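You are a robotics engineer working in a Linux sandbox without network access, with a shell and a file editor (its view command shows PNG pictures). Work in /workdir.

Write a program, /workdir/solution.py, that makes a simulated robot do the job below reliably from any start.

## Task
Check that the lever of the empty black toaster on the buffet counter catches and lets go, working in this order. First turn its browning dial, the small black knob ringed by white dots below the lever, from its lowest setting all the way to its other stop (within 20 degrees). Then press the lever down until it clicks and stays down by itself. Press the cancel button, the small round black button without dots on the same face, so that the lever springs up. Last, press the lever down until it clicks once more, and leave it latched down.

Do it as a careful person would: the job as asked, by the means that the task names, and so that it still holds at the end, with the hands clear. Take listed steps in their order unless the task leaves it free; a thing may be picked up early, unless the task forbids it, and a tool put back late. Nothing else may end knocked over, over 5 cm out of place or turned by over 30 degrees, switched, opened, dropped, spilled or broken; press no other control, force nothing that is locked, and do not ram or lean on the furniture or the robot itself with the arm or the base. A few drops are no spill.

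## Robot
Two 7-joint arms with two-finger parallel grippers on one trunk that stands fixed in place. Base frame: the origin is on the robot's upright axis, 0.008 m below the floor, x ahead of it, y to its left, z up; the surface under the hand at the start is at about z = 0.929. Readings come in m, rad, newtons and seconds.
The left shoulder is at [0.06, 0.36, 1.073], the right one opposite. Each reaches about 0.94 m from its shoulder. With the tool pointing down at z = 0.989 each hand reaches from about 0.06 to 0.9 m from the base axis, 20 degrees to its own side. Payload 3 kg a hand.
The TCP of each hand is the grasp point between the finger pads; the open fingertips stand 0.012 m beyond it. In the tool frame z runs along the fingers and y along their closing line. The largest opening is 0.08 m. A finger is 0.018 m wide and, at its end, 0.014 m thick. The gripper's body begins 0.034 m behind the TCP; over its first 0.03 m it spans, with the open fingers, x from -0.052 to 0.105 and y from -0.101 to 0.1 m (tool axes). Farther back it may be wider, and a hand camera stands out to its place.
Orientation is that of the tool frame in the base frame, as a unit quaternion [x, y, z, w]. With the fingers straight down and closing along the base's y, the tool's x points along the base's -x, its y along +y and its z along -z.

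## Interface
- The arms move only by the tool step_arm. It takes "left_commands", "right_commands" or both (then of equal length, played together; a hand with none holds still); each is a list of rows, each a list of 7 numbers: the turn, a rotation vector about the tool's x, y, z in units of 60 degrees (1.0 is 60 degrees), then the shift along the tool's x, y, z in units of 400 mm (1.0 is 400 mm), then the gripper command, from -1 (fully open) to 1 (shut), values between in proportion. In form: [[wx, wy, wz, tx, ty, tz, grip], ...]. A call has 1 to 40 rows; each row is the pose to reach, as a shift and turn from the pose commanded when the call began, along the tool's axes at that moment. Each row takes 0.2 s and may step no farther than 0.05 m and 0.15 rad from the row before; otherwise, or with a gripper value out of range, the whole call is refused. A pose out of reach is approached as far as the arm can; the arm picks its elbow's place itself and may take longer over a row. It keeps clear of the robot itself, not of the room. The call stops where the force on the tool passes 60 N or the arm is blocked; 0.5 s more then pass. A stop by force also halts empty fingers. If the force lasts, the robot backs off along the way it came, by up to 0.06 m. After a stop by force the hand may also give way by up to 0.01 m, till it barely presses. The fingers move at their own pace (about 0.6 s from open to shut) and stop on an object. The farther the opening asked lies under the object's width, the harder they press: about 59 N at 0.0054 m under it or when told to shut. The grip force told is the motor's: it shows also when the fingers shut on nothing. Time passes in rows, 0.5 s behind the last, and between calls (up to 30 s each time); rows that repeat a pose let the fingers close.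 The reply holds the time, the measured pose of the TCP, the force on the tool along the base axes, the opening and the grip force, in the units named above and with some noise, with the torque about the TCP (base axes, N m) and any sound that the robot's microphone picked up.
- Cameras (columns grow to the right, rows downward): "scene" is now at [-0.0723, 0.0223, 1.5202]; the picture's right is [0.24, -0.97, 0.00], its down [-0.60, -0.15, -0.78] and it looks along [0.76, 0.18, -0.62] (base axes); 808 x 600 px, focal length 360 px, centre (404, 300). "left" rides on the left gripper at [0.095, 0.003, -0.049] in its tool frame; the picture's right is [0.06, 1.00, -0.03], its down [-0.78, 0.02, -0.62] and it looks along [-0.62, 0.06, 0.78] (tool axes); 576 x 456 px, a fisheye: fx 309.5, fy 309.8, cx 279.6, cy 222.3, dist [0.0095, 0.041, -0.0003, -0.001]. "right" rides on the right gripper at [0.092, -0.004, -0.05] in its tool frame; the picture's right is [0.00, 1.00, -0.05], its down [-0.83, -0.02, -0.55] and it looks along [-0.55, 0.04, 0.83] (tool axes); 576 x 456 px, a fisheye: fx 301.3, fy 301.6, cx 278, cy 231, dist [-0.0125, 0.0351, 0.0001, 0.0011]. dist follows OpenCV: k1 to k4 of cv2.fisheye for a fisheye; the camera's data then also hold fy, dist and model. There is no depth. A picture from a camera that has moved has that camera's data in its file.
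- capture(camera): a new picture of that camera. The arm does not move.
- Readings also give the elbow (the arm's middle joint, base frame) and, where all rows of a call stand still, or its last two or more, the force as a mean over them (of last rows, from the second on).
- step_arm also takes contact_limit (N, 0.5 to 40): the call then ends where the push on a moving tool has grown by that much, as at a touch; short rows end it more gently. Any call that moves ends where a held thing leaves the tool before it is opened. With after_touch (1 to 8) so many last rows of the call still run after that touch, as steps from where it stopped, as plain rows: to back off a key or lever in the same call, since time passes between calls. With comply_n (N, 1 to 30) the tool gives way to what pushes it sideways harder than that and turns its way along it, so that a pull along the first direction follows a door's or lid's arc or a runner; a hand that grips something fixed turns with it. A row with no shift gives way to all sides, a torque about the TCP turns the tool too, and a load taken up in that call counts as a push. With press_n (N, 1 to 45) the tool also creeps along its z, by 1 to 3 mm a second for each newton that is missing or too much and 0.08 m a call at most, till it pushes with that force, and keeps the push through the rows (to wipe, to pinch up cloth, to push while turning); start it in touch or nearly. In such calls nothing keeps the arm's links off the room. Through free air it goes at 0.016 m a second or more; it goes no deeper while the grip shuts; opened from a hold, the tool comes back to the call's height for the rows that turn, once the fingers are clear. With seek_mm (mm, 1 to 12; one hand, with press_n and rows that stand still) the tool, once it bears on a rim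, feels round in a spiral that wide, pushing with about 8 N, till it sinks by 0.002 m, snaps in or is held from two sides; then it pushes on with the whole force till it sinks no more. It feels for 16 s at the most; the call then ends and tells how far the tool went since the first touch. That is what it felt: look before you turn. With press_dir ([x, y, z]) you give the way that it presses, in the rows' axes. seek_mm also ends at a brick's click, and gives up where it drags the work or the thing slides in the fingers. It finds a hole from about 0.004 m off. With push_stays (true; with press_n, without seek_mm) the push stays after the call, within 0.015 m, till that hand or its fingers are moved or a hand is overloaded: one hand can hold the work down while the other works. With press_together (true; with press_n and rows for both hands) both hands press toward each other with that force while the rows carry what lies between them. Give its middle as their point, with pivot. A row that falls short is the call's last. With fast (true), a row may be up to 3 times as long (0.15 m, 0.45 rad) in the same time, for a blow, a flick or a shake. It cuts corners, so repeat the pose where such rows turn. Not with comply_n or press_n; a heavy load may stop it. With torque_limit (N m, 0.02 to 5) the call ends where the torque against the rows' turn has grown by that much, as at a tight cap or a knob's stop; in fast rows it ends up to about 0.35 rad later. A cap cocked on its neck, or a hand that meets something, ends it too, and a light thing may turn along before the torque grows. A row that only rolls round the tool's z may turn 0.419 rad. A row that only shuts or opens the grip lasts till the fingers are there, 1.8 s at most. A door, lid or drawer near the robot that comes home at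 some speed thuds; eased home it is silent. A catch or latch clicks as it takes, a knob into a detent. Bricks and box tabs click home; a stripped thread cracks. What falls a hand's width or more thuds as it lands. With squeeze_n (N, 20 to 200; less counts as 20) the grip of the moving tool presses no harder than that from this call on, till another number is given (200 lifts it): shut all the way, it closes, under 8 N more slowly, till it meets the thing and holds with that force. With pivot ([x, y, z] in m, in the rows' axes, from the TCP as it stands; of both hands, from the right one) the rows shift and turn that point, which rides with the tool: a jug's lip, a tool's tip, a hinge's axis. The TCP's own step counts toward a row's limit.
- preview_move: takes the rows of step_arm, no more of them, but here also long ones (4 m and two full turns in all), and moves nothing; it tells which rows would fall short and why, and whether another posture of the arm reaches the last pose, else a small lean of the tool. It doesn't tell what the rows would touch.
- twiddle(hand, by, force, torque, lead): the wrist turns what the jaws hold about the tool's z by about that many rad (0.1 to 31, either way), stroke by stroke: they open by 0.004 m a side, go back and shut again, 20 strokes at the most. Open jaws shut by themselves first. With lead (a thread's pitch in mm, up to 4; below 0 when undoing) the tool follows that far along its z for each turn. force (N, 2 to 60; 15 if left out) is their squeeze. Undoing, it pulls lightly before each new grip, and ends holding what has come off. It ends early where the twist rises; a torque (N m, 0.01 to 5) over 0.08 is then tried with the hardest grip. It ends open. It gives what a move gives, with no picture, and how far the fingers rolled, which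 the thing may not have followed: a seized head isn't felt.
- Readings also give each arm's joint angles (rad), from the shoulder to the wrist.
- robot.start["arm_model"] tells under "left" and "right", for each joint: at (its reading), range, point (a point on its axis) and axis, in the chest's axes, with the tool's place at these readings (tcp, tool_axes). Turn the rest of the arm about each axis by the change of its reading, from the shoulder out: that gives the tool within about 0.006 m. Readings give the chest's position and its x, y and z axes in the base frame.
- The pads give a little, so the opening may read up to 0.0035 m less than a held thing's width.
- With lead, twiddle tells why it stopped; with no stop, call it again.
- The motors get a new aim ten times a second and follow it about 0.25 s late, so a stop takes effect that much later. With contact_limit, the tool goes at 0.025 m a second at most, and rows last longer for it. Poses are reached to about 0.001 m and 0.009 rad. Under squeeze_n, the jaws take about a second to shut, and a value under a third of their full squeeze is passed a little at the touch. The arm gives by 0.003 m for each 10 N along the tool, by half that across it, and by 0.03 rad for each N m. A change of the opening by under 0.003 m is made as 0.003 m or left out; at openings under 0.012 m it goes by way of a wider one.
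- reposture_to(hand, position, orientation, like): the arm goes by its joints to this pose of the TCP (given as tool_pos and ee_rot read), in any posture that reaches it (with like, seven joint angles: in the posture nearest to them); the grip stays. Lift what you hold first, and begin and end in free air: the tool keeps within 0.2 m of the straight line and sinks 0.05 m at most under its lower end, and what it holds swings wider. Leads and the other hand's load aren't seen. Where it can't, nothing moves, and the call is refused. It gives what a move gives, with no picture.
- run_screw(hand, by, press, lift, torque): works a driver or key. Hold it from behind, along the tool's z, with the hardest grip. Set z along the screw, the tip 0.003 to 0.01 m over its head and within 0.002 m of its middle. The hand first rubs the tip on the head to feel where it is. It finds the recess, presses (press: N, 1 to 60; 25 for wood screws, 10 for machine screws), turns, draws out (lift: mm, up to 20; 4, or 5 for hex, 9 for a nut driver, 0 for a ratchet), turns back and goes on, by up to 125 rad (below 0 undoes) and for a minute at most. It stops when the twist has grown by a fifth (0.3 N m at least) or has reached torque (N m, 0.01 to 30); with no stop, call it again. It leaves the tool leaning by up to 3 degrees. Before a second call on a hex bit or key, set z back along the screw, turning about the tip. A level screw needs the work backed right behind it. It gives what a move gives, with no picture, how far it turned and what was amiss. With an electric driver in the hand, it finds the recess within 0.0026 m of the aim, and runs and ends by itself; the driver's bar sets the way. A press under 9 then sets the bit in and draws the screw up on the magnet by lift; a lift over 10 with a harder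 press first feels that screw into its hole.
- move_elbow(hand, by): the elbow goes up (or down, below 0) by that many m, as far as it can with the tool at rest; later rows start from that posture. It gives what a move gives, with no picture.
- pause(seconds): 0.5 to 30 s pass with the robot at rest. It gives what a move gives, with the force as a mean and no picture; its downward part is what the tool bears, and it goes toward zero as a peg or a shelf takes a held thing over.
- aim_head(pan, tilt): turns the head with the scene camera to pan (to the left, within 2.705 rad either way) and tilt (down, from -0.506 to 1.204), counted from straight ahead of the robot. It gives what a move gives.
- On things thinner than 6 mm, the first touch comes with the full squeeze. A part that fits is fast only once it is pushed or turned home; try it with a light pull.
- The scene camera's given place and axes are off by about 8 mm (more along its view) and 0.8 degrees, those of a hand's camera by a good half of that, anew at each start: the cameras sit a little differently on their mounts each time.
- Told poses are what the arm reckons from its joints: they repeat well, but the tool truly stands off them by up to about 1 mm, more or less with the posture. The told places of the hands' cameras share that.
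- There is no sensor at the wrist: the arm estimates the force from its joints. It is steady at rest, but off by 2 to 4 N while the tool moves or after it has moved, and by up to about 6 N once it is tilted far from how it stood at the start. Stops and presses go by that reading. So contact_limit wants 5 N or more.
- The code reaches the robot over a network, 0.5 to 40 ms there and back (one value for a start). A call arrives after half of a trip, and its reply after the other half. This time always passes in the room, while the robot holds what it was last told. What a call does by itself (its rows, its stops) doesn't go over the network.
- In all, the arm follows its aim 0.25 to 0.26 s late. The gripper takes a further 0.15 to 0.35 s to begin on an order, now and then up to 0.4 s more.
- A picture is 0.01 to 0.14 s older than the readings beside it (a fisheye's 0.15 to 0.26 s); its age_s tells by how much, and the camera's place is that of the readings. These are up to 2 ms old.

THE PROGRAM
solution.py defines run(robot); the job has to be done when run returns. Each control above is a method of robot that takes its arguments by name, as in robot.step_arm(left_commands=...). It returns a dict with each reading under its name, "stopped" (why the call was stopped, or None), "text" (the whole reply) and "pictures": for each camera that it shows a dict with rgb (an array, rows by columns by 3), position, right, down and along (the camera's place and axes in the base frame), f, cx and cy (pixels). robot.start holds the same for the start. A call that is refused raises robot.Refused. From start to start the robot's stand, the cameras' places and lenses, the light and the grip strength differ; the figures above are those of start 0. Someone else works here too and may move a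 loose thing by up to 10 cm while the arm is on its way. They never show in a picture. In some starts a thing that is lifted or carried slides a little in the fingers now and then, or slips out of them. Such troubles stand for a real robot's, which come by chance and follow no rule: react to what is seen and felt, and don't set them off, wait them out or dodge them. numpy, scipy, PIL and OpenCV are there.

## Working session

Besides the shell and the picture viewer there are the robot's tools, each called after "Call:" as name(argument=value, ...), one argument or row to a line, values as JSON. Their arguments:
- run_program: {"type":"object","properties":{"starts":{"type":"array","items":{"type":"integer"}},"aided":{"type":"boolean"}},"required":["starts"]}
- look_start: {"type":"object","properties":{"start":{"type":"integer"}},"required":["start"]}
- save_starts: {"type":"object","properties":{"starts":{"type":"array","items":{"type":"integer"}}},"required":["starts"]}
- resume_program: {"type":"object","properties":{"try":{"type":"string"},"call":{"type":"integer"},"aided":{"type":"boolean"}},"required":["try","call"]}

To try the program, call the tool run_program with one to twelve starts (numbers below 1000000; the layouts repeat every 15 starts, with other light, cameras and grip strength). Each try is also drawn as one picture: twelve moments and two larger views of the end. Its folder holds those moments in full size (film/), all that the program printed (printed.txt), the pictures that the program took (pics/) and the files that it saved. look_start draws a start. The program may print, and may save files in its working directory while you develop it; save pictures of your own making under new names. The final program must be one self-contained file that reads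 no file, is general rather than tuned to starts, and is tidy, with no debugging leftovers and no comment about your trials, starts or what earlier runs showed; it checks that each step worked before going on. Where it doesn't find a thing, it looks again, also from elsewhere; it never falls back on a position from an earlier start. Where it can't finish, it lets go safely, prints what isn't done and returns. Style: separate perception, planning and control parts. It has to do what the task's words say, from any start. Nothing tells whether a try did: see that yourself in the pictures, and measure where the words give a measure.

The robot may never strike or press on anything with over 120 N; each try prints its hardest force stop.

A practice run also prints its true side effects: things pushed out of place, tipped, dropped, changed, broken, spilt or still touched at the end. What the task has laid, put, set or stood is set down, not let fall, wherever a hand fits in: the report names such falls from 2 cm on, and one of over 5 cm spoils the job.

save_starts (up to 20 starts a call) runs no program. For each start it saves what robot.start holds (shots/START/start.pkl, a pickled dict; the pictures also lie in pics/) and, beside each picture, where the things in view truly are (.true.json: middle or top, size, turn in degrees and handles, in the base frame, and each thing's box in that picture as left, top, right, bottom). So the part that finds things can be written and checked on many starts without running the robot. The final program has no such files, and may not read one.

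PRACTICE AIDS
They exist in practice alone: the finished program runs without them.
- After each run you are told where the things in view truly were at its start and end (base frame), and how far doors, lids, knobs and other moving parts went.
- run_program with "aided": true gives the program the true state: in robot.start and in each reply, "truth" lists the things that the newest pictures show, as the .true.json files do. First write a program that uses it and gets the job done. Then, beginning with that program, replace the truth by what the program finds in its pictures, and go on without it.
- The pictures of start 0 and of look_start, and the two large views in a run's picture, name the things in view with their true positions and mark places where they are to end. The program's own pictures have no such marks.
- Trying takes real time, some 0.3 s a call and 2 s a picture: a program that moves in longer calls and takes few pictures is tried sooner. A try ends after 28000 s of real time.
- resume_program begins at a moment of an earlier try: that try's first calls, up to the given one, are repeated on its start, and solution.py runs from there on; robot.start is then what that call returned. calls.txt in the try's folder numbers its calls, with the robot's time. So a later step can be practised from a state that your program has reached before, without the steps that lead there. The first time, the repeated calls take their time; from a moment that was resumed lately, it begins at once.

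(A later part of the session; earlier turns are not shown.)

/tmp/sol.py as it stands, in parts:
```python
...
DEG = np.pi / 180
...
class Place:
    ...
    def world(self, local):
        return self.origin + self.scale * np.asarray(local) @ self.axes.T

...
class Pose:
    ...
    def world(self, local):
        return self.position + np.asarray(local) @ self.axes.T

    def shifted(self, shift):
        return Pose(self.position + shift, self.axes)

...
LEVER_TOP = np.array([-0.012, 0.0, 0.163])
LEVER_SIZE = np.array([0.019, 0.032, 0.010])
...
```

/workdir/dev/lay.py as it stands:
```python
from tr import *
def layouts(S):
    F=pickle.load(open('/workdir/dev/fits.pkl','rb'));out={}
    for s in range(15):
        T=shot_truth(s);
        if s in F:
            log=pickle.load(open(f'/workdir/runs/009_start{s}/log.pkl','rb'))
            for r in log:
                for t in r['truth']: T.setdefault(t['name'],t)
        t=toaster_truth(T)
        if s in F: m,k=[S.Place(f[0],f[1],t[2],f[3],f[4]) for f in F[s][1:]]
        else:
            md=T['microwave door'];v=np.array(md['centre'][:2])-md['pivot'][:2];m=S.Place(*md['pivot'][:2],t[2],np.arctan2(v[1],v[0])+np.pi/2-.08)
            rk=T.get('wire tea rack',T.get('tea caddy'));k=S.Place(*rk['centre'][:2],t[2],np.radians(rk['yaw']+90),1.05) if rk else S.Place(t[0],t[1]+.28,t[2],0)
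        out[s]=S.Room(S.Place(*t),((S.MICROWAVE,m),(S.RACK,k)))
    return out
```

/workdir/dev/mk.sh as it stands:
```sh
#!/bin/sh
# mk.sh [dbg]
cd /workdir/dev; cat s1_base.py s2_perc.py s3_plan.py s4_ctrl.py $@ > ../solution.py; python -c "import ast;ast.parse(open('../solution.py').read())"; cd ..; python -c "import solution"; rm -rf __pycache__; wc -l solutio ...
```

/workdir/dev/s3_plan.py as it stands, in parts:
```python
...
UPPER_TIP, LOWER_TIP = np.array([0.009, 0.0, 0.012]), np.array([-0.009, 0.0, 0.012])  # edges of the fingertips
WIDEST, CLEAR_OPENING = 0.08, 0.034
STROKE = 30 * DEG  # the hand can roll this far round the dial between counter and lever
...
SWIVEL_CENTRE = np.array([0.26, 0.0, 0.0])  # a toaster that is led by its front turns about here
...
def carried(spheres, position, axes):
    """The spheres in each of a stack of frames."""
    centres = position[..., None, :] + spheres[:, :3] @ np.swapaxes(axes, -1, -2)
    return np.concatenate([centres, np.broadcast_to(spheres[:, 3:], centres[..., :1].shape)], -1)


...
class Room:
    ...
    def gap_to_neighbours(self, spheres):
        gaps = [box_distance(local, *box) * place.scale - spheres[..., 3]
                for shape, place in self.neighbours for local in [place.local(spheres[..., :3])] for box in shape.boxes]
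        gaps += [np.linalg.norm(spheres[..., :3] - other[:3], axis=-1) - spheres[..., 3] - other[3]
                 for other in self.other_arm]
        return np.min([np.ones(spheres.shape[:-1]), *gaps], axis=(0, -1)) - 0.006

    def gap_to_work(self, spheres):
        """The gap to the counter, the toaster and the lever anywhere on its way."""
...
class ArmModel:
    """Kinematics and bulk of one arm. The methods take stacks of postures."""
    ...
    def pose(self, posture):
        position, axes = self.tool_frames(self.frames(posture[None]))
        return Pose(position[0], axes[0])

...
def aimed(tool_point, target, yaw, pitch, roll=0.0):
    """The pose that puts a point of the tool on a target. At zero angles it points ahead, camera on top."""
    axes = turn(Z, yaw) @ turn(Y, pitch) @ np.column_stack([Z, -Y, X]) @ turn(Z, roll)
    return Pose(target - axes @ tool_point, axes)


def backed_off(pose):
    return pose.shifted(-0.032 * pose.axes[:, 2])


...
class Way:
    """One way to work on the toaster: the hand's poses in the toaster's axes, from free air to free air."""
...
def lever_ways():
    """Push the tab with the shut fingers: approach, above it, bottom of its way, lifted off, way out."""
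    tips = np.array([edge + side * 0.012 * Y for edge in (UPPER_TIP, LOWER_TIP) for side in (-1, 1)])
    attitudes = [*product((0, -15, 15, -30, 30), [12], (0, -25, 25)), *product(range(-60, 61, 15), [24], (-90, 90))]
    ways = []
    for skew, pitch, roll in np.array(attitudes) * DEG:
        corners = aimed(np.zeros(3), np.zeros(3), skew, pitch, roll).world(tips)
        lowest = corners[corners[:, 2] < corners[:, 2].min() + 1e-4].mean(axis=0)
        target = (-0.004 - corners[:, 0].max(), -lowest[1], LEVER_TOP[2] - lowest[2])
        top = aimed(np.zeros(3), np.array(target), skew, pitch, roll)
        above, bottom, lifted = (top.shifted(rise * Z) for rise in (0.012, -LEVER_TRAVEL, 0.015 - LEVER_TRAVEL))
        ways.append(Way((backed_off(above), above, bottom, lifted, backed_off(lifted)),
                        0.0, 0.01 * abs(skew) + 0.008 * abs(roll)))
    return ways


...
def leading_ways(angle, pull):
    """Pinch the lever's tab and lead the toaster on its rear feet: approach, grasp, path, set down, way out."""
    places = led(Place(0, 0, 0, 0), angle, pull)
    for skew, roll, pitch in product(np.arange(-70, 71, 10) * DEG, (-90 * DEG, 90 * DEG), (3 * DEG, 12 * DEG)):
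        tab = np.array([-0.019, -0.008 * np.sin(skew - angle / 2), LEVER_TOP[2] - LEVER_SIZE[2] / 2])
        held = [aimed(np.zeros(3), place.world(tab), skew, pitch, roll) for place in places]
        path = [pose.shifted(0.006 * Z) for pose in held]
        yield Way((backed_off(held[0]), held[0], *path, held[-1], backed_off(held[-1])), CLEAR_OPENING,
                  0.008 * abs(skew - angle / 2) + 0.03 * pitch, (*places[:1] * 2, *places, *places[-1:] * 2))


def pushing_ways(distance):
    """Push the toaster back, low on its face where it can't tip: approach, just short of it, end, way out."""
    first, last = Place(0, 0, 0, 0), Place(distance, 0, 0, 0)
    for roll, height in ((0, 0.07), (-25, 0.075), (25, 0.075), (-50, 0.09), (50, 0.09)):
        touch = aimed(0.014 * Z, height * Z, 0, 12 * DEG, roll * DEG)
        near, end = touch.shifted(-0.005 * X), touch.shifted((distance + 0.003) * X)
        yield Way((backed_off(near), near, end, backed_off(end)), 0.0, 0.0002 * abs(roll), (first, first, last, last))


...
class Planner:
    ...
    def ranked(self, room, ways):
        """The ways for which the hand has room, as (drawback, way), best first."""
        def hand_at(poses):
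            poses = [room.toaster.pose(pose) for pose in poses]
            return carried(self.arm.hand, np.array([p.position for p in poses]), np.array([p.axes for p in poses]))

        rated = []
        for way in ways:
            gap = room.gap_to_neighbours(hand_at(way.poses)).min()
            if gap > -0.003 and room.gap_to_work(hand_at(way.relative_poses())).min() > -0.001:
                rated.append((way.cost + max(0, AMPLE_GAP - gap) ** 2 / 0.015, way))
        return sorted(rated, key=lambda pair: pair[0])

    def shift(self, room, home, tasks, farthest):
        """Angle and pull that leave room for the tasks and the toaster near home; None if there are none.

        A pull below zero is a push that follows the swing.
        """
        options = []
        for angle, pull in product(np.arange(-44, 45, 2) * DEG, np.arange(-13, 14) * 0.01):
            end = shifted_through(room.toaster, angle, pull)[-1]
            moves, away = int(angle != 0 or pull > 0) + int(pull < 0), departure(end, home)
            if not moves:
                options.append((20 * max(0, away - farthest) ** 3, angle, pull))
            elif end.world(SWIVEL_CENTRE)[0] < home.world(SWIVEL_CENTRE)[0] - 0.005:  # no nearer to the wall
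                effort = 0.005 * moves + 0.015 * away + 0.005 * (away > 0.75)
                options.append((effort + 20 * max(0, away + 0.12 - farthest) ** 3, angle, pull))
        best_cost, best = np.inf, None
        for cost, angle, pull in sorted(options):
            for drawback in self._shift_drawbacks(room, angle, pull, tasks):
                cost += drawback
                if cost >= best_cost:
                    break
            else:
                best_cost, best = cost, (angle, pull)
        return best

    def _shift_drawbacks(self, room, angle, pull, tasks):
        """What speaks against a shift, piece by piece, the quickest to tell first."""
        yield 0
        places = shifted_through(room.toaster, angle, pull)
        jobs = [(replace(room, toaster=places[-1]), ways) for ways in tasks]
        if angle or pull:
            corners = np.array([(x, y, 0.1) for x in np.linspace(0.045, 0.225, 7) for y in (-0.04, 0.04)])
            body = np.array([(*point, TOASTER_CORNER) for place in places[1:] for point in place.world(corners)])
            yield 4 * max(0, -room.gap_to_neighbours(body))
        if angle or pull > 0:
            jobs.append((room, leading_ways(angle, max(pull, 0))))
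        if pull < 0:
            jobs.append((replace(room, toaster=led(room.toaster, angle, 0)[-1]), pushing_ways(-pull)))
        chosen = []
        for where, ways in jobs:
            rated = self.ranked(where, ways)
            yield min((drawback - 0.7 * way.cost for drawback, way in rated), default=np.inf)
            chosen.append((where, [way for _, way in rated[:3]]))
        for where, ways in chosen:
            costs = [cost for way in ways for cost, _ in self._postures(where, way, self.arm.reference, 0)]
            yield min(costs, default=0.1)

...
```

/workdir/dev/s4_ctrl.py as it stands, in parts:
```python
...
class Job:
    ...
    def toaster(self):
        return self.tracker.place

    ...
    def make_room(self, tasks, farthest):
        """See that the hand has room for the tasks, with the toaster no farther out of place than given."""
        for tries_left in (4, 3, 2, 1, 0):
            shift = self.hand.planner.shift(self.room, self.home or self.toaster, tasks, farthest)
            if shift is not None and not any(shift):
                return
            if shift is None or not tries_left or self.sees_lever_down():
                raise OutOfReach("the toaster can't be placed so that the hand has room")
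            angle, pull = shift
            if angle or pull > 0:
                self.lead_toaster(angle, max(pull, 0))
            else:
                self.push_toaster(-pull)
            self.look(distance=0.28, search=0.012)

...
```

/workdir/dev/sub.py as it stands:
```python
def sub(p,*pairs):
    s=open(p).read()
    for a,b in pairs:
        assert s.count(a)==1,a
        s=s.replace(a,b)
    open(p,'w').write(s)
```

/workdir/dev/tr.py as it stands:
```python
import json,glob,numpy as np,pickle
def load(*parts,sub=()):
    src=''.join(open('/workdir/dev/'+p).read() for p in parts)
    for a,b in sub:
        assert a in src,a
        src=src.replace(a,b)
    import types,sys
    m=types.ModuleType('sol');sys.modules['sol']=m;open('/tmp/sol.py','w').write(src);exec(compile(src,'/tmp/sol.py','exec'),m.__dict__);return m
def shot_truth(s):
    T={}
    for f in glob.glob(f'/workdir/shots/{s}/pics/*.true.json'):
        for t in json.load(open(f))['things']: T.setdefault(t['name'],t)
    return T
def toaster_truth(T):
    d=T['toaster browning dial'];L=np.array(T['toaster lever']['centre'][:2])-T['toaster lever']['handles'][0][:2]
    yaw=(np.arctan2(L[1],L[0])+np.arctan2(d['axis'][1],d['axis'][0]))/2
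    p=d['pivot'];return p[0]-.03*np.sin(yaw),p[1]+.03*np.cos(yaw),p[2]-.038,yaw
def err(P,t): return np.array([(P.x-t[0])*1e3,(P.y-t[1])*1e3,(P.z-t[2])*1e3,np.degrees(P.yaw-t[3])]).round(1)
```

```bash
cd /workdir/dev; for r in 025_start43 027_start58 027_start73; do grep NEIGH ../runs/$r/o.txt | tail -1; done; cat > g4.py <<'E'
from lay import *
import sys
np.set_printoptions(precision=0,suppress=True,linewidth=160)
S=load('s1_base.py','s2_perc.py','s3_plan.py');D=S.DEG;L=layouts(S)
arm=S.ArmModel(pickle.load(open('../shots/58/start.pkl','rb')),'left')
for lay,skews in ((13,range(35,80,5)),(14,range(35,80,5))):
  r=L[lay];print(r.neighbours[1][1].origin*1e3,r.neighbours[1][1].yaw/D,r.neighbours[1][1].scale,list(skews))
  for roll in (90,75,105):
   for pitch in (3,12,22):
    o=[]
    for sk in skews:
        p=S.aimed(np.zeros(3),np.array([-.019,-.008*np.sin((sk-19)*D),.158]),sk*D,pitch*D,roll*D);P=[r.toaster.pose(x) for x in (S.backed_off(p),p)]
        B=S.carried(arm.hand,np.array([p.position for p in P]),np.array([p.axes for p in P])).reshape(-1,4)
        G=r.gap_to_neighbours(B[:,None]);W=r.gap_to_work(B[:,None]);n=len(arm.hand)
        o.append('%3d(%d)/%3d(%d)'%(G.min()*1e3,G.argmin()%n,W.min()*1e3,W.argmin()%n))
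    if lay==13 or roll==90: print(roll,pitch,' '.join(o))
for i in (50,52,53,54,55,56,57,58,63,64,66,67,68): print(i,arm.hand[i]*1e3,end=';')
E
python g4.py
```

```text
NEIGH [687.17 308.85 915.79] 5 0.97 score 0.125
NEIGH [687.23 309.87 915.31] 5 0.97 score 0.139
NEIGH [686.   308.97 915.9 ] 5 0.97 score 0.124
[690. 307. 916.] 4.16510313535636 0.9799199021266186 [35, 40, 45, 50, 55, 60, 65, 70, 75]
90 3 -26(50)/ 25(26) -25(50)/ 24(56) -18(50)/ 18(56) -11(50)/ 12(56)  -5(49)/  7(56)   0(49)/  1(56)   4(49)/ -4(56)  10(49)/ -9(56)  16(49)/-15(56)
90 12 -22(50)/ 25(26) -18(50)/ 22(56) -14(50)/ 16(56) -10(50)/ 10(56)  -5(48)/  4(56)   0(50)/  0(56)   5(50)/ -6(56)  10(50)/-12(56)  16(49)/-17(56)
90 22 -22(50)/ 24(56) -18(50)/ 18(56) -14(50)/ 12(56) -10(50)/  6(56)  -5(48)/  0(56)  -1(48)/ -4(56)   3(48)/-10(56)   9(48)/-16(56)  14(48)/-21(56)
75 3 -28(51)/ 26(26) -23(49)/ 22(56) -17(48)/ 17(56) -12(48)/ 11(56)  -6(48)/  5(56)  -1(48)/  0(56)   3(48)/ -6(56)   9(48)/-12(56)  15(48)/-17(56)
75 12 -23(50)/ 23(56) -21(50)/ 17(56) -15(48)/ 11(56) -11(48)/  5(56)  -5(48)/  0(56)   0(48)/ -6(56)   4(48)/-11(56)   9(48)/-11(56)  15(48)/-14(57)
75 22 -22(48)/ 15(56) -19(48)/  9(56) -15(48)/  3(56) -11(48)/ -2(56)  -6(48)/ -2(56)  -1(48)/ -3(57)   4(48)/ -3(57)  10(48)/ -3(57)  16(48)/ -4(58)
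105 3 -23(39)/ 25(26) -19(50)/ 25(26) -15(50)/ 19(56) -11(50)/ 13(56)  -6(50)/  8(56)  -1(50)/  2(56)   3(50)/ -3(56)   9(50)/ -9(56)  15(50)/-14(56)
105 12 -25(47)/ 23(21) -19(50)/ 21(21) -15(50)/ 20(22) -11(50)/ 15(56)  -6(50)/  9(56)   0(50)/  3(56)   5(50)/ -2(56)  10(50)/ -7(56)  15(50)/-13(56)
105 22 -26(47)/ 18(22) -18(47)/ 16(22) -15(50)/ 16(22) -11(50)/ 14(56)  -6(50)/  8(56)  -1(50)/  2(56)   4(50)/ -2(56)  10(49)/ -8(56)  15(49)/-13(56)
[616. 286. 921.] 9.89698365044447 0.9840593306252283 [35, 40, 45, 50, 55, 60, 65, 70, 75]
90 3 -35(61)/ 25(26) -23(61)/ 24(56) -11(50)/ 18(56)  -3(48)/ 12(56)   1(48)/  7(56)   6(48)/  1(56)  11(48)/ -4(56)  17(48)/ -9(56)  22(48)/-15(56)
90 12 -25(61)/ 25(26) -18(50)/ 22(56) -11(50)/ 16(56)  -3(48)/ 10(56)   0(48)/  4(56)   5(48)/  0(56)  10(48)/ -6(56)  16(48)/-12(56)  21(48)/-17(56)
90 22 -24(50)/ 24(56) -17(50)/ 18(56) -10(50)/ 12(56)  -3(48)/  6(56)   0(48)/  0(56)   5(48)/ -4(56)   9(48)/-10(56)  14(48)/-16(56)  19(48)/-21(56)
50 [-43.  10. -50.  11.];52 [-35.   0. -66.  14.];53 [-32.   0. -78.  14.];54 [-28.   0. -89.  14.];55 [ -25.    0. -100.   14.];56 [ 86.  -6. -63.  20.];57 [ 72.  -4. -73.  20.];58 [ 58.  -3. -82.  20.];63 [   0.    0. -213.   52.];64 [   0.    0. -250.   52.];66 [  55.   55. -120.   29.];67 [  70.   70. -120.   29.];Traceback (most recent call last):
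  File "/workdir/dev/g4.py", line 17, in <module>
    for i in (50,52,53,54,55,56,57,58,63,64,66,67,68): print(i,arm.hand[i]*1e3,end=';')
                                                               ~~~~~~~~^^^
IndexError: index 68 is out of bounds for axis 0 with size 68
```

```bash
cd /workdir/dev; python - <<'E'
from sub import sub
sub('s3_plan.py',
("np.arange(-70, 71, 10) * DEG, (-90 * DEG, 90 * DEG)","np.arange(-70, 71, 5) * DEG, (-90 * DEG, 90 * DEG)"),
("""        tab = np.array([-0.019, -0.008 * np.sin(skew - angle / 2), LEVER_TOP[2] - LEVER_SIZE[2] / 2])
""","""        slant = max(skew, skew - angle, key=abs)
        tab = np.array([-0.019, -0.013 * np.sin(slant) * abs(np.sin(slant)), LEVER_TOP[2] - LEVER_SIZE[2] / 2])
"""),
("if gap > -0.003 and room","if gap > -0.006 and room"),
("yield min(costs, default=0.1)","yield min(costs, default=0.2)"),
("""    tips = np.array([edge + side * 0.012 * Y for edge in (UPPER_TIP, LOWER_TIP) for side in (-1, 1)])
""",""),
("skew, pitch, roll).world(tips)","skew, pitch, roll).world(TIP_CORNERS)"),
("WIDEST, CLEAR_OPENING =","TIP_CORNERS = np.array([edge + side * 0.012 * Y for edge in (UPPER_TIP, LOWER_TIP) for side in (-1, 1)])\nWIDEST, CLEAR_OPENING ="),
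("""    for roll, height in ((0, 0.07), (-25, 0.075), (25, 0.075), (-50, 0.09), (50, 0.09)):
        touch = aimed(0.014 * Z, height * Z, 0, 12 * DEG, roll * DEG)
        near, end = touch.shifted(-0.005 * X), touch.shifted((distance + 0.003) * X)
        yield Way((backed_off(near), near, end, backed_off(end)), 0.0, 0.0002 * abs(roll), (first, first, last, last))
""","""    for skew, roll in product(np.array([0, -12, 12, -24, 24]) * DEG, np.array([0, -25, 25, -50, 50]) * DEG):
        corners = aimed(np.zeros(3), np.zeros(3), skew, 12 * DEG, roll).world(TIP_CORNERS)
        x, y, _ = corners[corners[:, 0] > corners[:, 0].max() - 1e-4].mean(axis=0)
        touch = aimed(np.zeros(3), np.array([-x, -y, 0.073 + 0.026 * roll ** 2]), skew, 12 * DEG, roll)
        near, end = touch.shifted(-0.005 * X), touch.shifted((distance + 0.003) * X)
        yield Way((backed_off(near), near, end, backed_off(end)), 0.0,
                  0.03 * abs(skew) + 0.012 * abs(roll), (first, first, last, last))
"""))
E
./mk.sh dbg.py; time timeout 570 python mc.py 6 5 13 14
```

```text
1311 solution.py
5 l [-26 40] 1.72 | [18 -40] 1.42 [-2 -60] 1.54 [0 -60] P(h-2 g53) 0.90 [12 0] 0.37 |
5 l [-26 40] 1.67 | [16 -50] 1.55 [2 -70] 1.54 [-2 -70] 1.62 [-4 -70] 1.73 [0 -70] 0.70 |
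5 l [-26 30] 1.63 | [18 -40] 1.27 [-2 -50] 1.37 [-2 -50] 1.48 [0 -60] P(h2 g61) 1.11 [12 0] 0.51 |
5 l [-26 40] 1.45 | [12 -30] 1.22 [0 -40] 0.69 |
5 l [-26 40] 1.51 | [14 -40] 1.29 [4 -40] 1.24 [0 -50] P(h1 g60) 0.72 |
5 l [-26 50] 1.62 | [12 -50] 1.58 [0 -50] 0.68 |
13 l [38 10] 1.60 | [-28 0] 0.64 |
13 l [38 10] 1.65 | [-32 0] 0.78 |
13 l [38 10] S(h0 g78) 2.14 | [-30 0] 1.23 [8 -50] 1.61 [-2 -60] 1.59 [0 -60] PFAIL 1.18 [-10 0] 0.67 L(h-2 g48) |
13 l [38 10] 1.77 | [-24 -30] 1.48 [0 -50] P(h0 g53) 0.86 [-10 0] 0.42 |
13 l [38 10] 1.84 | [-34 0] 0.82 L(h4 g95) |
13 l [38 10] 1.58 | [-28 0] 0.70 |
14 l [32 10] 1.55 | [-24 0] 0.61 |
14 l [32 20] 1.59 | [-24 0] 0.68 |
14 l [30 20] 1.32 | [-24 0] 0.85 |
14 l [30 30] 1.53 | [-26 0] 0.84 L(h0 g67) |
14 l [30 20] 1.57 | [-16 -30] 1.14 [0 -30] P(h-3 g30) 0.71 |
14 l [30 20] 1.50 | [-22 0] 0.91 L(h-2 g64) |
real	5m51.736s
user	11m25.229s
sys	0m0.162s
```

```bash
cd /workdir/dev; python - <<'E'
from sub import sub
sub('s3_plan.py',
("""            if not moves:
""","""            fussy = pull < 0 < abs(angle) < 7 * DEG  # so small a swing can wait till after the push
            off_the_wall = end.world(SWIVEL_CENTRE)[0] < home.world(SWIVEL_CENTRE)[0] - 0.005
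            if not moves:
"""),
("elif end.world(SWIVEL_CENTRE)[0] < home.world(SWIVEL_CENTRE)[0] - 0.005:  # no nearer to the wall","elif off_the_wall and not fussy:"))
sub('s4_ctrl.py',("for tries_left in (4, 3, 2, 1, 0):","for tries_left in range(6, -1, -1):"))
E
./mk.sh dbg.py
```

```text
1313 solution.py
```

Call:
run_program(
  starts=[65,33,44,58,50,85],
  aided=true,
)

```text
start 65: the program ran to its end; ended at 521 s after 314 calls; force stops 5, the hardest at 60 N; side effects: none; picture: runs/029_start65/film.png
truly, at the start (base frame, m): toaster browning dial middle [0.728, 0.171, 0.966], turned to 0.0 degrees (shut 0.0, open 250.0); toaster lever middle [0.793, 0.264, 1.054], slid to -0.0 (shut 0.0, open 0.076); microwave door middle [0.616, -0.083, 1.081], turned to 0.0 degrees (shut 0.0, open 100.0); dispenser napkin middle [0.759, -0.236, 1.317], its own corners [[0.704, -0.162, 1.317], [0.702, -0.301, 1.318], [0.81, -0.308, 1.318], [0.812, -0.169, 1.319]], 100% lying open; napkin dispenser middle [0.759, -0.233, 1.307], turned -89.0 degrees; wrapped napkin refill middle [0.759, -0.233, 1.277], turned -89.0 degrees; dispenser napkin middle [0.763, -0.236, 1.316], its own corners [[0.708, -0.162, 1.316], [0.706, -0.301, 1.316], [0.814, -0.308, 1.318], [0.816, -0.169, 1.316]], 100% lying open; wrapped napkin bundle middle [0.759, -0.233, 1.413], turned -89.0 degrees; breakfast plate middle [0.839, 0.017, 1.25], turned -141.0 degrees; breakfast plate middle [0.839, 0.016, 1.244], turned -147.0 degrees; breakfast plate middle [0.838, 0.016, 1.237], turned -145.0 degrees; breakfast plate middle [0.839, 0.016, 1.23], turned -142.0 degrees; microwave time dial middle [0.593, -0.333, 1.087], turned to 0.0 degrees (shut 0.0, open 330.0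)
truly, at the end (base frame, m): toaster browning dial middle [0.665, 0.21, 0.966], turned to 250.0 degrees (shut 0.0, open 250.0); toaster lever middle [0.75, 0.285, 0.978], slid to 0.0754 (shut 0.0, open 0.076); toaster cancel button middle [0.642, 0.266, 0.966], slid to -0.0 (shut 0.0, open 0.002); microwave door middle [0.616, -0.083, 1.081], turned to 0.0 degrees (shut 0.0, open 100.0); toaster middle [0.778, 0.299, 1.023], turned -64.0 degrees; microwave turntable middle [0.797, -0.09, 0.976], turned to 0.0 degrees (shut 0.0, open 90.0); breakfast plate middle [0.839, 0.016, 1.23], turned -142.0 degrees; breakfast plate middle [0.838, 0.016, 1.237], turned -145.0 degrees; breakfast plate middle [0.839, 0.016, 1.244], turned -147.0 degrees; breakfast plate middle [0.839, 0.017, 1.25], turned -141.0 degrees; stirrer drawer middle [0.619, 0.381, 0.764], slid to 0.0 (shut 0.0, open 0.38)
truly, parts that move: toaster browning dial turns from 0 (shut) to 250 (open) degrees: 0 at the start, 0 to 250 on the way, 250 at the end; toaster lever slides from 0 (shut) to 76 (open) mm: -0 at the start, -0 to 75.4 on the way, 75.4 at the end; microwave door turns from 0 (shut) to 100 (open) degrees: 0 at the start, 0 to 0 on the way, 0 at the end; microwave time dial turns from 0 (shut) to 330 (open) degrees: 0 at the start, 0 to 0 on the way, 0 at the end; microwave turntable turns from 0 (shut) to 90 (open) degrees: 0 at the start, 0 to 0 on the way, 0 at the end; toaster cancel button slides from 0 (shut) to 2 (open) mm: -0 at the start, -0 to 2 on the way, -0 at the end; stirrer drawer slides from 0 (shut) to 380 (open) mm: 0 at the start, 0 to 0 on the way, 0 at the end; microwave stop button slides from 0 (shut) to 2 (open) mm: -0 at the start, -0 to -0 on the way, -0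 at the end
Interrupted: the toaster can't be placed so that the hand has room.
Done: the dial is at its stop, and the lever latched, let go and latched again.

start 33: the program ran to its end; ended at 235 s after 147 calls; force stops 0; side effects: none; picture: runs/029_start33/film.png
truly, at the start (base frame, m): toaster browning dial middle [0.618, 0.018, 0.964], turned to 0.0 degrees (shut 0.0, open 250.0); toaster lever middle [0.713, 0.081, 1.052], slid to -0.0 (shut 0.0, open 0.076); microwave door middle [0.581, -0.299, 1.079], turned to 0.0 degrees (shut 0.0, open 100.0); breakfast plate middle [0.813, -0.184, 1.248], turned -39.0 degrees; breakfast plate middle [0.814, -0.184, 1.242], turned -45.0 degrees; breakfast plate middle [0.814, -0.184, 1.235], turned -43.0 degrees; breakfast plate middle [0.814, -0.184, 1.229], turned -40.0 degrees; wrapped napkin bundle middle [0.735, -0.438, 1.394], turned -85.0 degrees; napkin dispenser middle [0.735, -0.438, 1.296], turned -85.0 degrees; dispenser napkin middle [0.735, -0.441, 1.306], its own corners [[0.675, -0.371, 1.306], [0.684, -0.51, 1.306], [0.791, -0.509, 1.307], [0.783, -0.371, 1.307]], 100% lying open; dispenser napkin middle [0.739, -0.441, 1.305], its own corners [[0.679, -0.371, 1.305], [0.687, -0.51, 1.305], [0.795, -0.509, 1.306], [0.787, -0.37, 1.305]], 100% lying open; wrapped napkin refill middle [0.735, -0.438, 1.269], turned -85.0 degrees; tea caddy middle [0.641, 0.318, 0.986], turned -82.0 degrees; wire tea rack middle [0.64, 0.318, 1.05], turned -82.0 degrees
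truly, at the end (base frame, m): toaster browning dial middle [0.59, 0.038, 0.964], turned to 250.0 degrees (shut 0.0, open 250.0); toaster lever middle [0.69, 0.091, 0.977], slid to 0.0754 (shut 0.0, open 0.076); toaster cancel button middle [0.58, 0.097, 0.964], slid to -0.0 (shut 0.0, open 0.002); microwave door middle [0.581, -0.299, 1.079], turned to 0.0 degrees (shut 0.0, open 100.0); toaster middle [0.72, 0.097, 1.021], turned -78.0 degrees; tea sachet middle [0.605, 0.28, 0.941], turned -83.0 degrees; stirrer drawer middle [0.55, 0.164, 0.763], slid to 0.0 (shut 0.0, open 0.38); tea caddy middle [0.641, 0.318, 0.986], turned -82.0 degrees; wire tea rack middle [0.64, 0.318, 1.05], turned -82.0 degrees
truly, parts that move: toaster browning dial turns from 0 (shut) to 250 (open) degrees: 0 at the start, 0 to 250 on the way, 250 at the end; toaster lever slides from 0 (shut) to 76 (open) mm: -0 at the start, -0 to 75.4 on the way, 75.4 at the end; microwave door turns from 0 (shut) to 100 (open) degrees: 0 at the start, 0 to 0 on the way, 0 at the end; microwave time dial turns from 0 (shut) to 330 (open) degrees: 0 at the start, 0 to 0 on the way, 0 at the end; toaster cancel button slides from 0 (shut) to 2 (open) mm: -0 at the start, -0 to 2 on the way, -0 at the end; microwave turntable turns from 0 (shut) to 90 (open) degrees: 0 at the start, 0 to 0 on the way, 0 at the end; stirrer drawer slides from 0 (shut) to 380 (open) mm: 0 at the start, 0 to 0 on the way, 0 at the end
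Done: the dial is at its stop, and the lever latched, let go and latched again.

start 44: the program ran to its end; ended at 315 s after 180 calls; force stops 0; side effects: none; picture: runs/029_start44/film.png
truly, at the start (base frame, m): toaster browning dial middle [0.636, 0.118, 0.959], turned to 0.0 degrees (shut 0.0, open 250.0); toaster lever middle [0.739, 0.071, 1.048], slid to -0.0 (shut 0.0, open 0.076); toaster cancel button middle [0.677, 0.162, 0.959], slid to -0.0 (shut 0.0, open 0.002); butter bin middle [0.75, 0.572, 1.19], turned 5.0 degrees; microwave door middle [0.61, -0.324, 1.075], turned to 0.0 degrees (shut 0.0, open 100.0); jam bin middle [0.548, 0.553, 0.995], turned 5.0 degrees; jam portion middle [0.527, 0.473, 0.949], turned 5.0 degrees; breakfast plate middle [0.832, -0.202, 1.244], turned -107.0 degrees; breakfast plate middle [0.832, -0.203, 1.238], turned -113.0 degrees; breakfast plate middle [0.832, -0.203, 1.231], turned -112.0 degrees; breakfast plate middle [0.832, -0.203, 1.224], turned -108.0 degrees; wire bin rack middle [0.684, 0.566, 1.027], turned -85.0 degrees; jam portion middle [0.522, 0.525, 0.949], turned 4.0 degrees; jam portion middle [0.582, 0.479, 0.949], turned 7.0 degrees; toaster middle [0.762, 0.051, 1.016], turned -130.0 degrees; tea caddy middle [0.619, 0.284, 0.983], turned -80.0 degrees
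truly, at the end (base frame, m): toaster browning dial middle [0.603, 0.093, 0.959], turned to 250.0 degrees (shut 0.0, open 250.0); toaster lever middle [0.711, 0.058, 0.972], slid to 0.0754 (shut 0.0, open 0.076); toaster cancel button middle [0.639, 0.141, 0.959], slid to -0.0 (shut 0.0, open 0.002); tea caddy middle [0.619, 0.284, 0.983], turned -80.0 degrees; wire tea rack middle [0.618, 0.284, 1.033], turned -80.0 degrees; tea sachet middle [0.573, 0.309, 0.936], turned -81.0 degrees; tea sachet middle [0.654, 0.323, 0.936], turned -81.0 degrees; toaster middle [0.737, 0.041, 1.016], turned -123.0 degrees; jam bin middle [0.548, 0.553, 0.995], turned 5.0 degrees; microwave time dial middle [0.608, -0.575, 1.081], turned to 0.0 degrees (shut 0.0, open 330.0); stirrer drawer middle [0.574, 0.139, 0.758], slid to 0.0 (shut 0.0, open 0.38); wire bin rack middle [0.684, 0.566, 1.027], turned -85.0 degrees
truly, parts that move: toaster browning dial turns from 0 (shut) to 250 (open) degrees: 0 at the start, 0 to 250 on the way, 250 at the end; toaster lever slides from 0 (shut) to 76 (open) mm: -0 at the start, -0 to 76 on the way, 75.4 at the end; toaster cancel button slides from 0 (shut) to 2 (open) mm: -0 at the start, -0 to 2 on the way, -0 at the end; microwave door turns from 0 (shut) to 100 (open) degrees: 0 at the start, 0 to 0 on the way, 0 at the end; microwave time dial turns from 0 (shut) to 330 (open) degrees: 0 at the start, 0 to 0 on the way, 0 at the end; stirrer drawer slides from 0 (shut) to 380 (open) mm: 0 at the start, 0 to 0 on the way, 0 at the end; microwave turntable turns from 0 (shut) to 90 (open) degrees: 0 at the start, 0 to 0 on the way, 0 at the end
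Done: the dial is at its stop, and the lever latched, let go and latched again.

start 58: the program ran to its end; ended at 328 s after 182 calls; force stops 0; side effects: none; picture: runs/029_start58/film.png
truly, at the start (base frame, m): toaster browning dial middle [0.66, 0.141, 0.954], turned to 0.0 degrees (shut 0.0, open 250.0); toaster lever middle [0.755, 0.08, 1.042], slid to -0.0 (shut 0.0, open 0.076); butter bin middle [0.77, 0.57, 1.161], turned 4.0 degrees; breakfast plate middle [0.762, -0.217, 1.239], turned -100.0 degrees; breakfast plate middle [0.763, -0.218, 1.232], turned -106.0 degrees; breakfast plate middle [0.762, -0.218, 1.226], turned -104.0 degrees; breakfast plate middle [0.762, -0.218, 1.219], turned -101.0 degrees; wire bin rack middle [0.71, 0.565, 1.011], turned -86.0 degrees; jam bin middle [0.586, 0.556, 0.985], turned 4.0 degrees; microwave door middle [0.617, -0.323, 1.07], turned to 0.0 degrees (shut 0.0, open 100.0); jam portion middle [0.563, 0.484, 0.942], turned 4.0 degrees; jam portion middle [0.619, 0.489, 0.942], turned 6.0 degrees; tea caddy middle [0.688, 0.311, 0.976], turned -85.0 degrees; wire tea rack middle [0.688, 0.311, 1.026], turned -85.0 degrees; jam portion middle [0.56, 0.531, 0.942], turned 3.0 degrees; jam portion middle [0.615, 0.535, 0.942], turned 3.0 degrees
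truly, at the end (base frame, m): toaster browning dial middle [0.607, 0.117, 0.954], turned to 250.0 degrees (shut 0.0, open 250.0); toaster lever middle [0.711, 0.071, 0.967], slid to 0.0754 (shut 0.0, open 0.076); toaster cancel button middle [0.648, 0.161, 0.954], slid to -0.0 (shut 0.0, open 0.002); tea caddy middle [0.688, 0.311, 0.976], turned -85.0 degrees; wire tea rack middle [0.688, 0.311, 1.026], turned -85.0 degrees; toaster middle [0.735, 0.051, 1.011], turned -129.0 degrees; tea sachet middle [0.728, 0.349, 0.93], turned -86.0 degrees; jam bin middle [0.586, 0.556, 0.985], turned 4.0 degrees; microwave time dial middle [0.61, -0.574, 1.075], turned to 0.0 degrees (shut 0.0, open 330.0); stirrer drawer middle [0.591, 0.14, 0.753], slid to 0.0 (shut 0.0, open 0.38)
truly, parts that move: toaster browning dial turns from 0 (shut) to 250 (open) degrees: 0 at the start, 0 to 250 on the way, 250 at the end; toaster lever slides from 0 (shut) to 76 (open) mm: -0 at the start, -0 to 75.4 on the way, 75.4 at the end; microwave door turns from 0 (shut) to 100 (open) degrees: 0 at the start, 0 to 0 on the way, 0 at the end; microwave time dial turns from 0 (shut) to 330 (open) degrees: 0 at the start, 0 to 0 on the way, 0 at the end; stirrer drawer slides from 0 (shut) to 380 (open) mm: 0 at the start, 0 to 0 on the way, 0 at the end; toaster cancel button slides from 0 (shut) to 2 (open) mm: -0 at the start, -0 to 2 on the way, -0 at the end; microwave turntable turns from 0 (shut) to 90 (open) degrees: 0 at the start, 0 to 0 on the way, 0 at the end
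Done: the dial is at its stop, and the lever latched, let go and latched again.

start 50: the program ran to its end; ended at 308 s after 177 calls; force stops 0; side effects: none; picture: runs/029_start50/film.png
truly, at the start (base frame, m): toaster browning dial middle [0.728, 0.171, 0.966], turned to 0.0 degrees (shut 0.0, open 250.0); toaster lever middle [0.793, 0.264, 1.054], slid to -0.0 (shut 0.0, open 0.076); toaster cancel button middle [0.693, 0.219, 0.966], slid to -0.0 (shut 0.0, open 0.002); microwave door middle [0.616, -0.083, 1.081], turned to 0.0 degrees (shut 0.0, open 100.0); dispenser napkin middle [0.759, -0.236, 1.317], its own corners [[0.704, -0.162, 1.317], [0.702, -0.301, 1.318], [0.81, -0.308, 1.318], [0.812, -0.17, 1.319]], 100% lying open; napkin dispenser middle [0.759, -0.233, 1.307], turned -90.0 degrees; wrapped napkin refill middle [0.759, -0.233, 1.277], turned -90.0 degrees; dispenser napkin middle [0.763, -0.236, 1.316], its own corners [[0.708, -0.162, 1.316], [0.706, -0.301, 1.316], [0.814, -0.308, 1.318], [0.816, -0.17, 1.316]], 100% lying open; microwave time dial middle [0.593, -0.333, 1.087], turned to 0.0 degrees (shut 0.0, open 330.0); tea caddy middle [0.675, 0.499, 0.988], turned -65.0 degrees; wire tea rack middle [0.674, 0.499, 1.044], turned -65.0 degrees; breakfast plate middle [0.839, 0.016, 1.25], turned -141.0 degrees; breakfast plate middle [0.839, 0.015, 1.244], turned -147.0 degrees; breakfast plate middle [0.838, 0.015, 1.237], turned -145.0 degrees; tea sachet middle [0.652, 0.451, 0.943], turned -66.0 degrees; breakfast plate middle [0.839, 0.016, 1.23], turned -142.0 degrees
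truly, at the end (base frame, m): toaster browning dial middle [0.7, 0.146, 0.966], turned to 250.0 degrees (shut 0.0, open 250.0); toaster lever middle [0.77, 0.236, 0.978], slid to 0.0754 (shut 0.0, open 0.076); toaster cancel button middle [0.667, 0.196, 0.966], slid to -0.0 (shut 0.0, open 0.002); microwave door middle [0.616, -0.083, 1.081], turned to 0.0 degrees (shut 0.0, open 100.0); toaster middle [0.795, 0.255, 1.023], turned -53.0 degrees; breakfast plate middle [0.839, 0.016, 1.23], turned -142.0 degrees; breakfast plate middle [0.838, 0.015, 1.237], turned -145.0 degrees; breakfast plate middle [0.839, 0.015, 1.244], turned -147.0 degrees; breakfast plate middle [0.839, 0.016, 1.25], turned -141.0 degrees; microwave turntable middle [0.797, -0.09, 0.976], turned to 0.0 degrees (shut 0.0, open 90.0); tea caddy middle [0.675, 0.499, 0.988], turned -65.0 degrees
truly, parts that move: toaster browning dial turns from 0 (shut) to 250 (open) degrees: 0 at the start, 0 to 250 on the way, 250 at the end; toaster lever slides from 0 (shut) to 76 (open) mm: -0 at the start, -0 to 75.8 on the way, 75.4 at the end; toaster cancel button slides from 0 (shut) to 2 (open) mm: -0 at the start, -0 to 1.9 on the way, -0 at the end; microwave door turns from 0 (shut) to 100 (open) degrees: 0 at the start, 0 to 0 on the way, 0 at the end; microwave time dial turns from 0 (shut) to 330 (open) degrees: 0 at the start, 0 to 0 on the way, 0 at the end; microwave stop button slides from 0 (shut) to 2 (open) mm: -0 at the start, -0 to -0 on the way, -0 at the end; microwave start button slides from 0 (shut) to 2 (open) mm: -0 at the start, -0 to -0 on the way, -0 at the end; microwave turntable turns from 0 (shut) to 90 (open) degrees: 0 at the start, 0 to 0 on the way, 0 at the end
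Done: the dial is at its stop, and the lever latched, let go and latched again.

start 85: the program ran to its end; ended at 357 s after 218 calls; force stops 0; side effects: none; picture: runs/029_start85/film.png
truly, at the start (base frame, m): toaster browning dial middle [0.676, -0.016, 0.967], turned to 0.0 degrees (shut 0.0, open 250.0); toaster lever middle [0.752, 0.069, 1.055], slid to -0.0 (shut 0.0, open 0.076); breakfast plate middle [0.753, -0.191, 1.252], turned -74.0 degrees; breakfast plate middle [0.753, -0.192, 1.245], turned -80.0 degrees; breakfast plate middle [0.753, -0.192, 1.238], turned -78.0 degrees; breakfast plate middle [0.753, -0.192, 1.232], turned -75.0 degrees; microwave door middle [0.612, -0.295, 1.082], turned to 0.0 degrees (shut 0.0, open 100.0); wrapped napkin bundle middle [0.767, -0.433, 1.413], turned -85.0 degrees; dispenser napkin middle [0.767, -0.436, 1.318], its own corners [[0.707, -0.367, 1.318], [0.716, -0.505, 1.319], [0.823, -0.504, 1.319], [0.815, -0.365, 1.32]], 100% lying open; napkin dispenser middle [0.767, -0.433, 1.308], turned -85.0 degrees; dispenser napkin middle [0.771, -0.435, 1.317], its own corners [[0.711, -0.366, 1.317], [0.72, -0.505, 1.317], [0.827, -0.503, 1.319], [0.819, -0.365, 1.317]], 100% lying open; wrapped napkin refill middle [0.767, -0.433, 1.278], turned -85.0 degrees; tea caddy middle [0.679, 0.278, 0.988], turned -49.0 degrees; tea sachet middle [0.626, 0.276, 0.943], turned -50.0 degrees; wire tea rack middle [0.679, 0.278, 1.041], turned -49.0 degrees; tea sachet middle [0.67, 0.226, 0.943], turned -50.0 degrees
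truly, at the end (base frame, m): toaster browning dial middle [0.659, 0.016, 0.967], turned to 250.0 degrees (shut 0.0, open 250.0); toaster lever middle [0.738, 0.098, 0.98], slid to 0.0754 (shut 0.0, open 0.076); toaster cancel button middle [0.632, 0.069, 0.967], slid to -0.0 (shut 0.0, open 0.002); microwave door middle [0.612, -0.295, 1.082], turned to 0.0 degrees (shut 0.0, open 100.0); breakfast plate middle [0.753, -0.192, 1.232], turned -75.0 degrees; breakfast plate middle [0.753, -0.192, 1.238], turned -78.0 degrees; breakfast plate middle [0.753, -0.192, 1.245], turned -80.0 degrees; breakfast plate middle [0.753, -0.191, 1.252], turned -74.0 degrees; toaster middle [0.764, 0.114, 1.024], turned -59.0 degrees; microwave turntable middle [0.793, -0.287, 0.977], turned to 0.0 degrees (shut 0.0, open 90.0); microwave time dial middle [0.609, -0.546, 1.088], turned to 0.0 degrees (shut 0.0, open 330.0); stirrer drawer middle [0.578, 0.168, 0.766], slid to 0.0 (shut 0.0, open 0.38); tea caddy middle [0.677, 0.282, 0.988], turned -51.0 degrees
truly, parts that move: toaster browning dial turns from 0 (shut) to 250 (open) degrees: 0 at the start, 0 to 250 on the way, 250 at the end; toaster lever slides from 0 (shut) to 76 (open) mm: -0 at the start, -0 to 75.8 on the way, 75.4 at the end; microwave door turns from 0 (shut) to 100 (open) degrees: 0 at the start, 0 to 0 on the way, 0 at the end; microwave time dial turns from 0 (shut) to 330 (open) degrees: 0 at the start, 0 to 0 on the way, 0 at the end; toaster cancel button slides from 0 (shut) to 2 (open) mm: -0 at the start, -0 to 1.5 on the way, -0 at the end; microwave turntable turns from 0 (shut) to 90 (open) degrees: 0 at the start, 0 to 0 on the way, 0 at the end; stirrer drawer slides from 0 (shut) to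 380 (open) mm: 0 at the start, 0 to 0 on the way, 0 at the end; microwave stop button slides from 0 (shut) to 2 (open) mm: -0 at the start, -0 to -0 on the way, -0 at the end
Done: the dial is at its stop, and the lever latched, let go and latched again.
```

```bash
cd /workdir; python dev/rep.py 028
```

```text
(no output)
```

```bash
cd /workdir; python dev/rep.py 029; grep -B1 stopped runs/029_start65/o.txt | sed -E 's/stopped in/ST/' | cut -c1-260 | head -12; echo; grep -B1 stopped runs/029_start85/o.txt | cut -c1-260 | head
```

```text
33 D-1/0.0 (-6,20)0.00 ^ (0,0)0.47 D251/249.9 ^ (0,0)0.46 v v pop ^ ^ (0,0)0.45 v | F12 sc0.10 [1.1 0.4 0.8 0.3]
44 D4/0.0 (32,10)0.00 ^ (0,0)1.48 D253/249.9 ^ (0,0)1.49 v v pop ^ ^ (-24,0)1.49 ^ (0,0)0.57 v | F13 sc0.09 [1.2 1.2 0.9 1. ]
50 D-1/0.0 (-26,40)0.00 ^ (0,0)1.53 D249/250.0 ^ (0,0)1.56 v v pop ^ ^ (28,0)1.55 ^ (0,0)0.73 v | F15 sc0.13 [1.8 0.8 0.  0.6]
58 D2/0.0 (38,10)0.00 ^ (0,0)1.70 D251/250.0 ^ (0,0)1.69 v v pop ^ ^ (-28,0)1.69 ^ (0,0)0.85 v | F24 sc0.11 [1.4 0.6 0.8 0.4]
65 LOST2 D0/0.0 (-26,40)0.00 ^ (0,0)1.37 D251/250.0 ^ (0,0)1.36 v v pop ^ ^ (12,-30)1.36 ^ (0,-40)1.24 ^ STOP (0,-40)1.25 ^ STOP (0,-30)1.16 ^ STOP (0,-40)1.13 ^ STOP (0,-40)1.15 ^ STOP (0,-30)1.02 ^ (0,-30)1.00 ^ STOP (0,-20)0.92 ^ STOP (0,0)0.84 v | F17 sc0.09 [2.5 7.8 1.6 0.6]
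85 D1/0.0 (-8,110)0.00 ^ (0,0)2.31 D251/250.0 ^ (0,0)2.30 v v pop ^ ^ (8,-110)2.30 ^ (0,-110)2.25 ^ STOP (-8,-70)1.35 ^ (0,-70)1.55 ^ (0,0)0.61 v | F10 sc0.09 [1.4 0.4 0.3 0.8]
   step l 279.7 {'contact_limit': 7} [ 615.1  220.7 1019. ] F [ 5.2  0.7 -0.1] M [0.12 0.08 0.14] 0.0 q [ 0.18  0.07  0.27  2.41 -2.    1.01  0.25]  
   step l 280.6 {'contact_limit': 35} [ 617.8  222.1 1020. ] F [ 4.2  1.2 -0.3] M [ 0.11 -0.04  0.17] 0.0 q [ 0.18  0.07  0.27  2.41 -2.    1.01  0.25] ST row 2 (left hand): the force on the tool passed its limit at 60 N (the readings are from after the stop);
--
   step l 299.8 {'contact_limit': 7} [ 615.5  220.5 1019.7] F [5.5 0.2 0.3] M [0.02 0.1  0.14] 0.0 q [ 0.15  0.07  0.3   2.41 -2.    1.02  0.25]  
   step l 301.3 {'contact_limit': 35} [ 623.5  220.7 1020.2] F [ 0.3  0.9 -0.5] M [0.06 0.09 0.04] 0.0 q [ 0.15  0.08  0.29  2.39 -2.02  1.02  0.26] ST row 3 (left hand): the force on the tool passed its limit at 60 N (the readings are from after the stop); th
--
   step l 318.4 {'contact_limit': 7} [ 620.   222.  1019.8] F [5.3 0.3 0.5] M [0.07 0.02 0.16] 0.0 q [ 0.1   0.03  0.28  2.44 -2.27  0.86  0.36]  
   step l 319.7 {'contact_limit': 35} [ 624.8  222.9 1020.6] F [0.1 1.4 2.2] M [0.02 0.05 0.06] 0.0 q [ 0.09  0.04  0.27  2.43 -2.3   0.86  0.37] ST row 3 (left hand): the force on the tool passed its limit at 60 N (the readings are from after the stop); the c
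--
   step l 337.4 {'contact_limit': 7} [ 621.2  221.1 1020.1] F [ 4.5  1.5 -0.5] M [ 0.06 -0.16  0.02] 0.0 q [ 0.07  0.03  0.3   2.43 -2.27  0.86  0.35]  
   step l 338.4 {'contact_limit': 35} [ 624.5  222.7 1020.3] F [5.6 2.2 0.3] M [ 0.03  0.01 -0.06] 0.0 q [ 0.07  0.04  0.3   2.43 -2.27  0.86  0.35] ST row 2 (left hand): the force on the tool passed its limit at 60 N (the readings are from after the stop); th
--

   step l 269.3 {'contact_limit': 7} [ 555.2  -61.2 1021.2] F [ 0.2 -0.9  0.6] M [-0.05 -0.07 -0.05] 0.0 q [ 0.24  0.42  0.76  2.08 -1.89  1.36  0.06]  
   step l 273.0 {'contact_limit': 35} [ 594.6  -34.9 1022.5] F [ 2.1 -1.8 -2.2] M [ 0.01 -0.29  0.1 ] 0.0 q [ 0.19  0.39  0.7   2.1  -2.05  1.25  0.09] stopped in row 8 (left hand): the force on the tool changed by as much as was asked; the commanded pose now 
```

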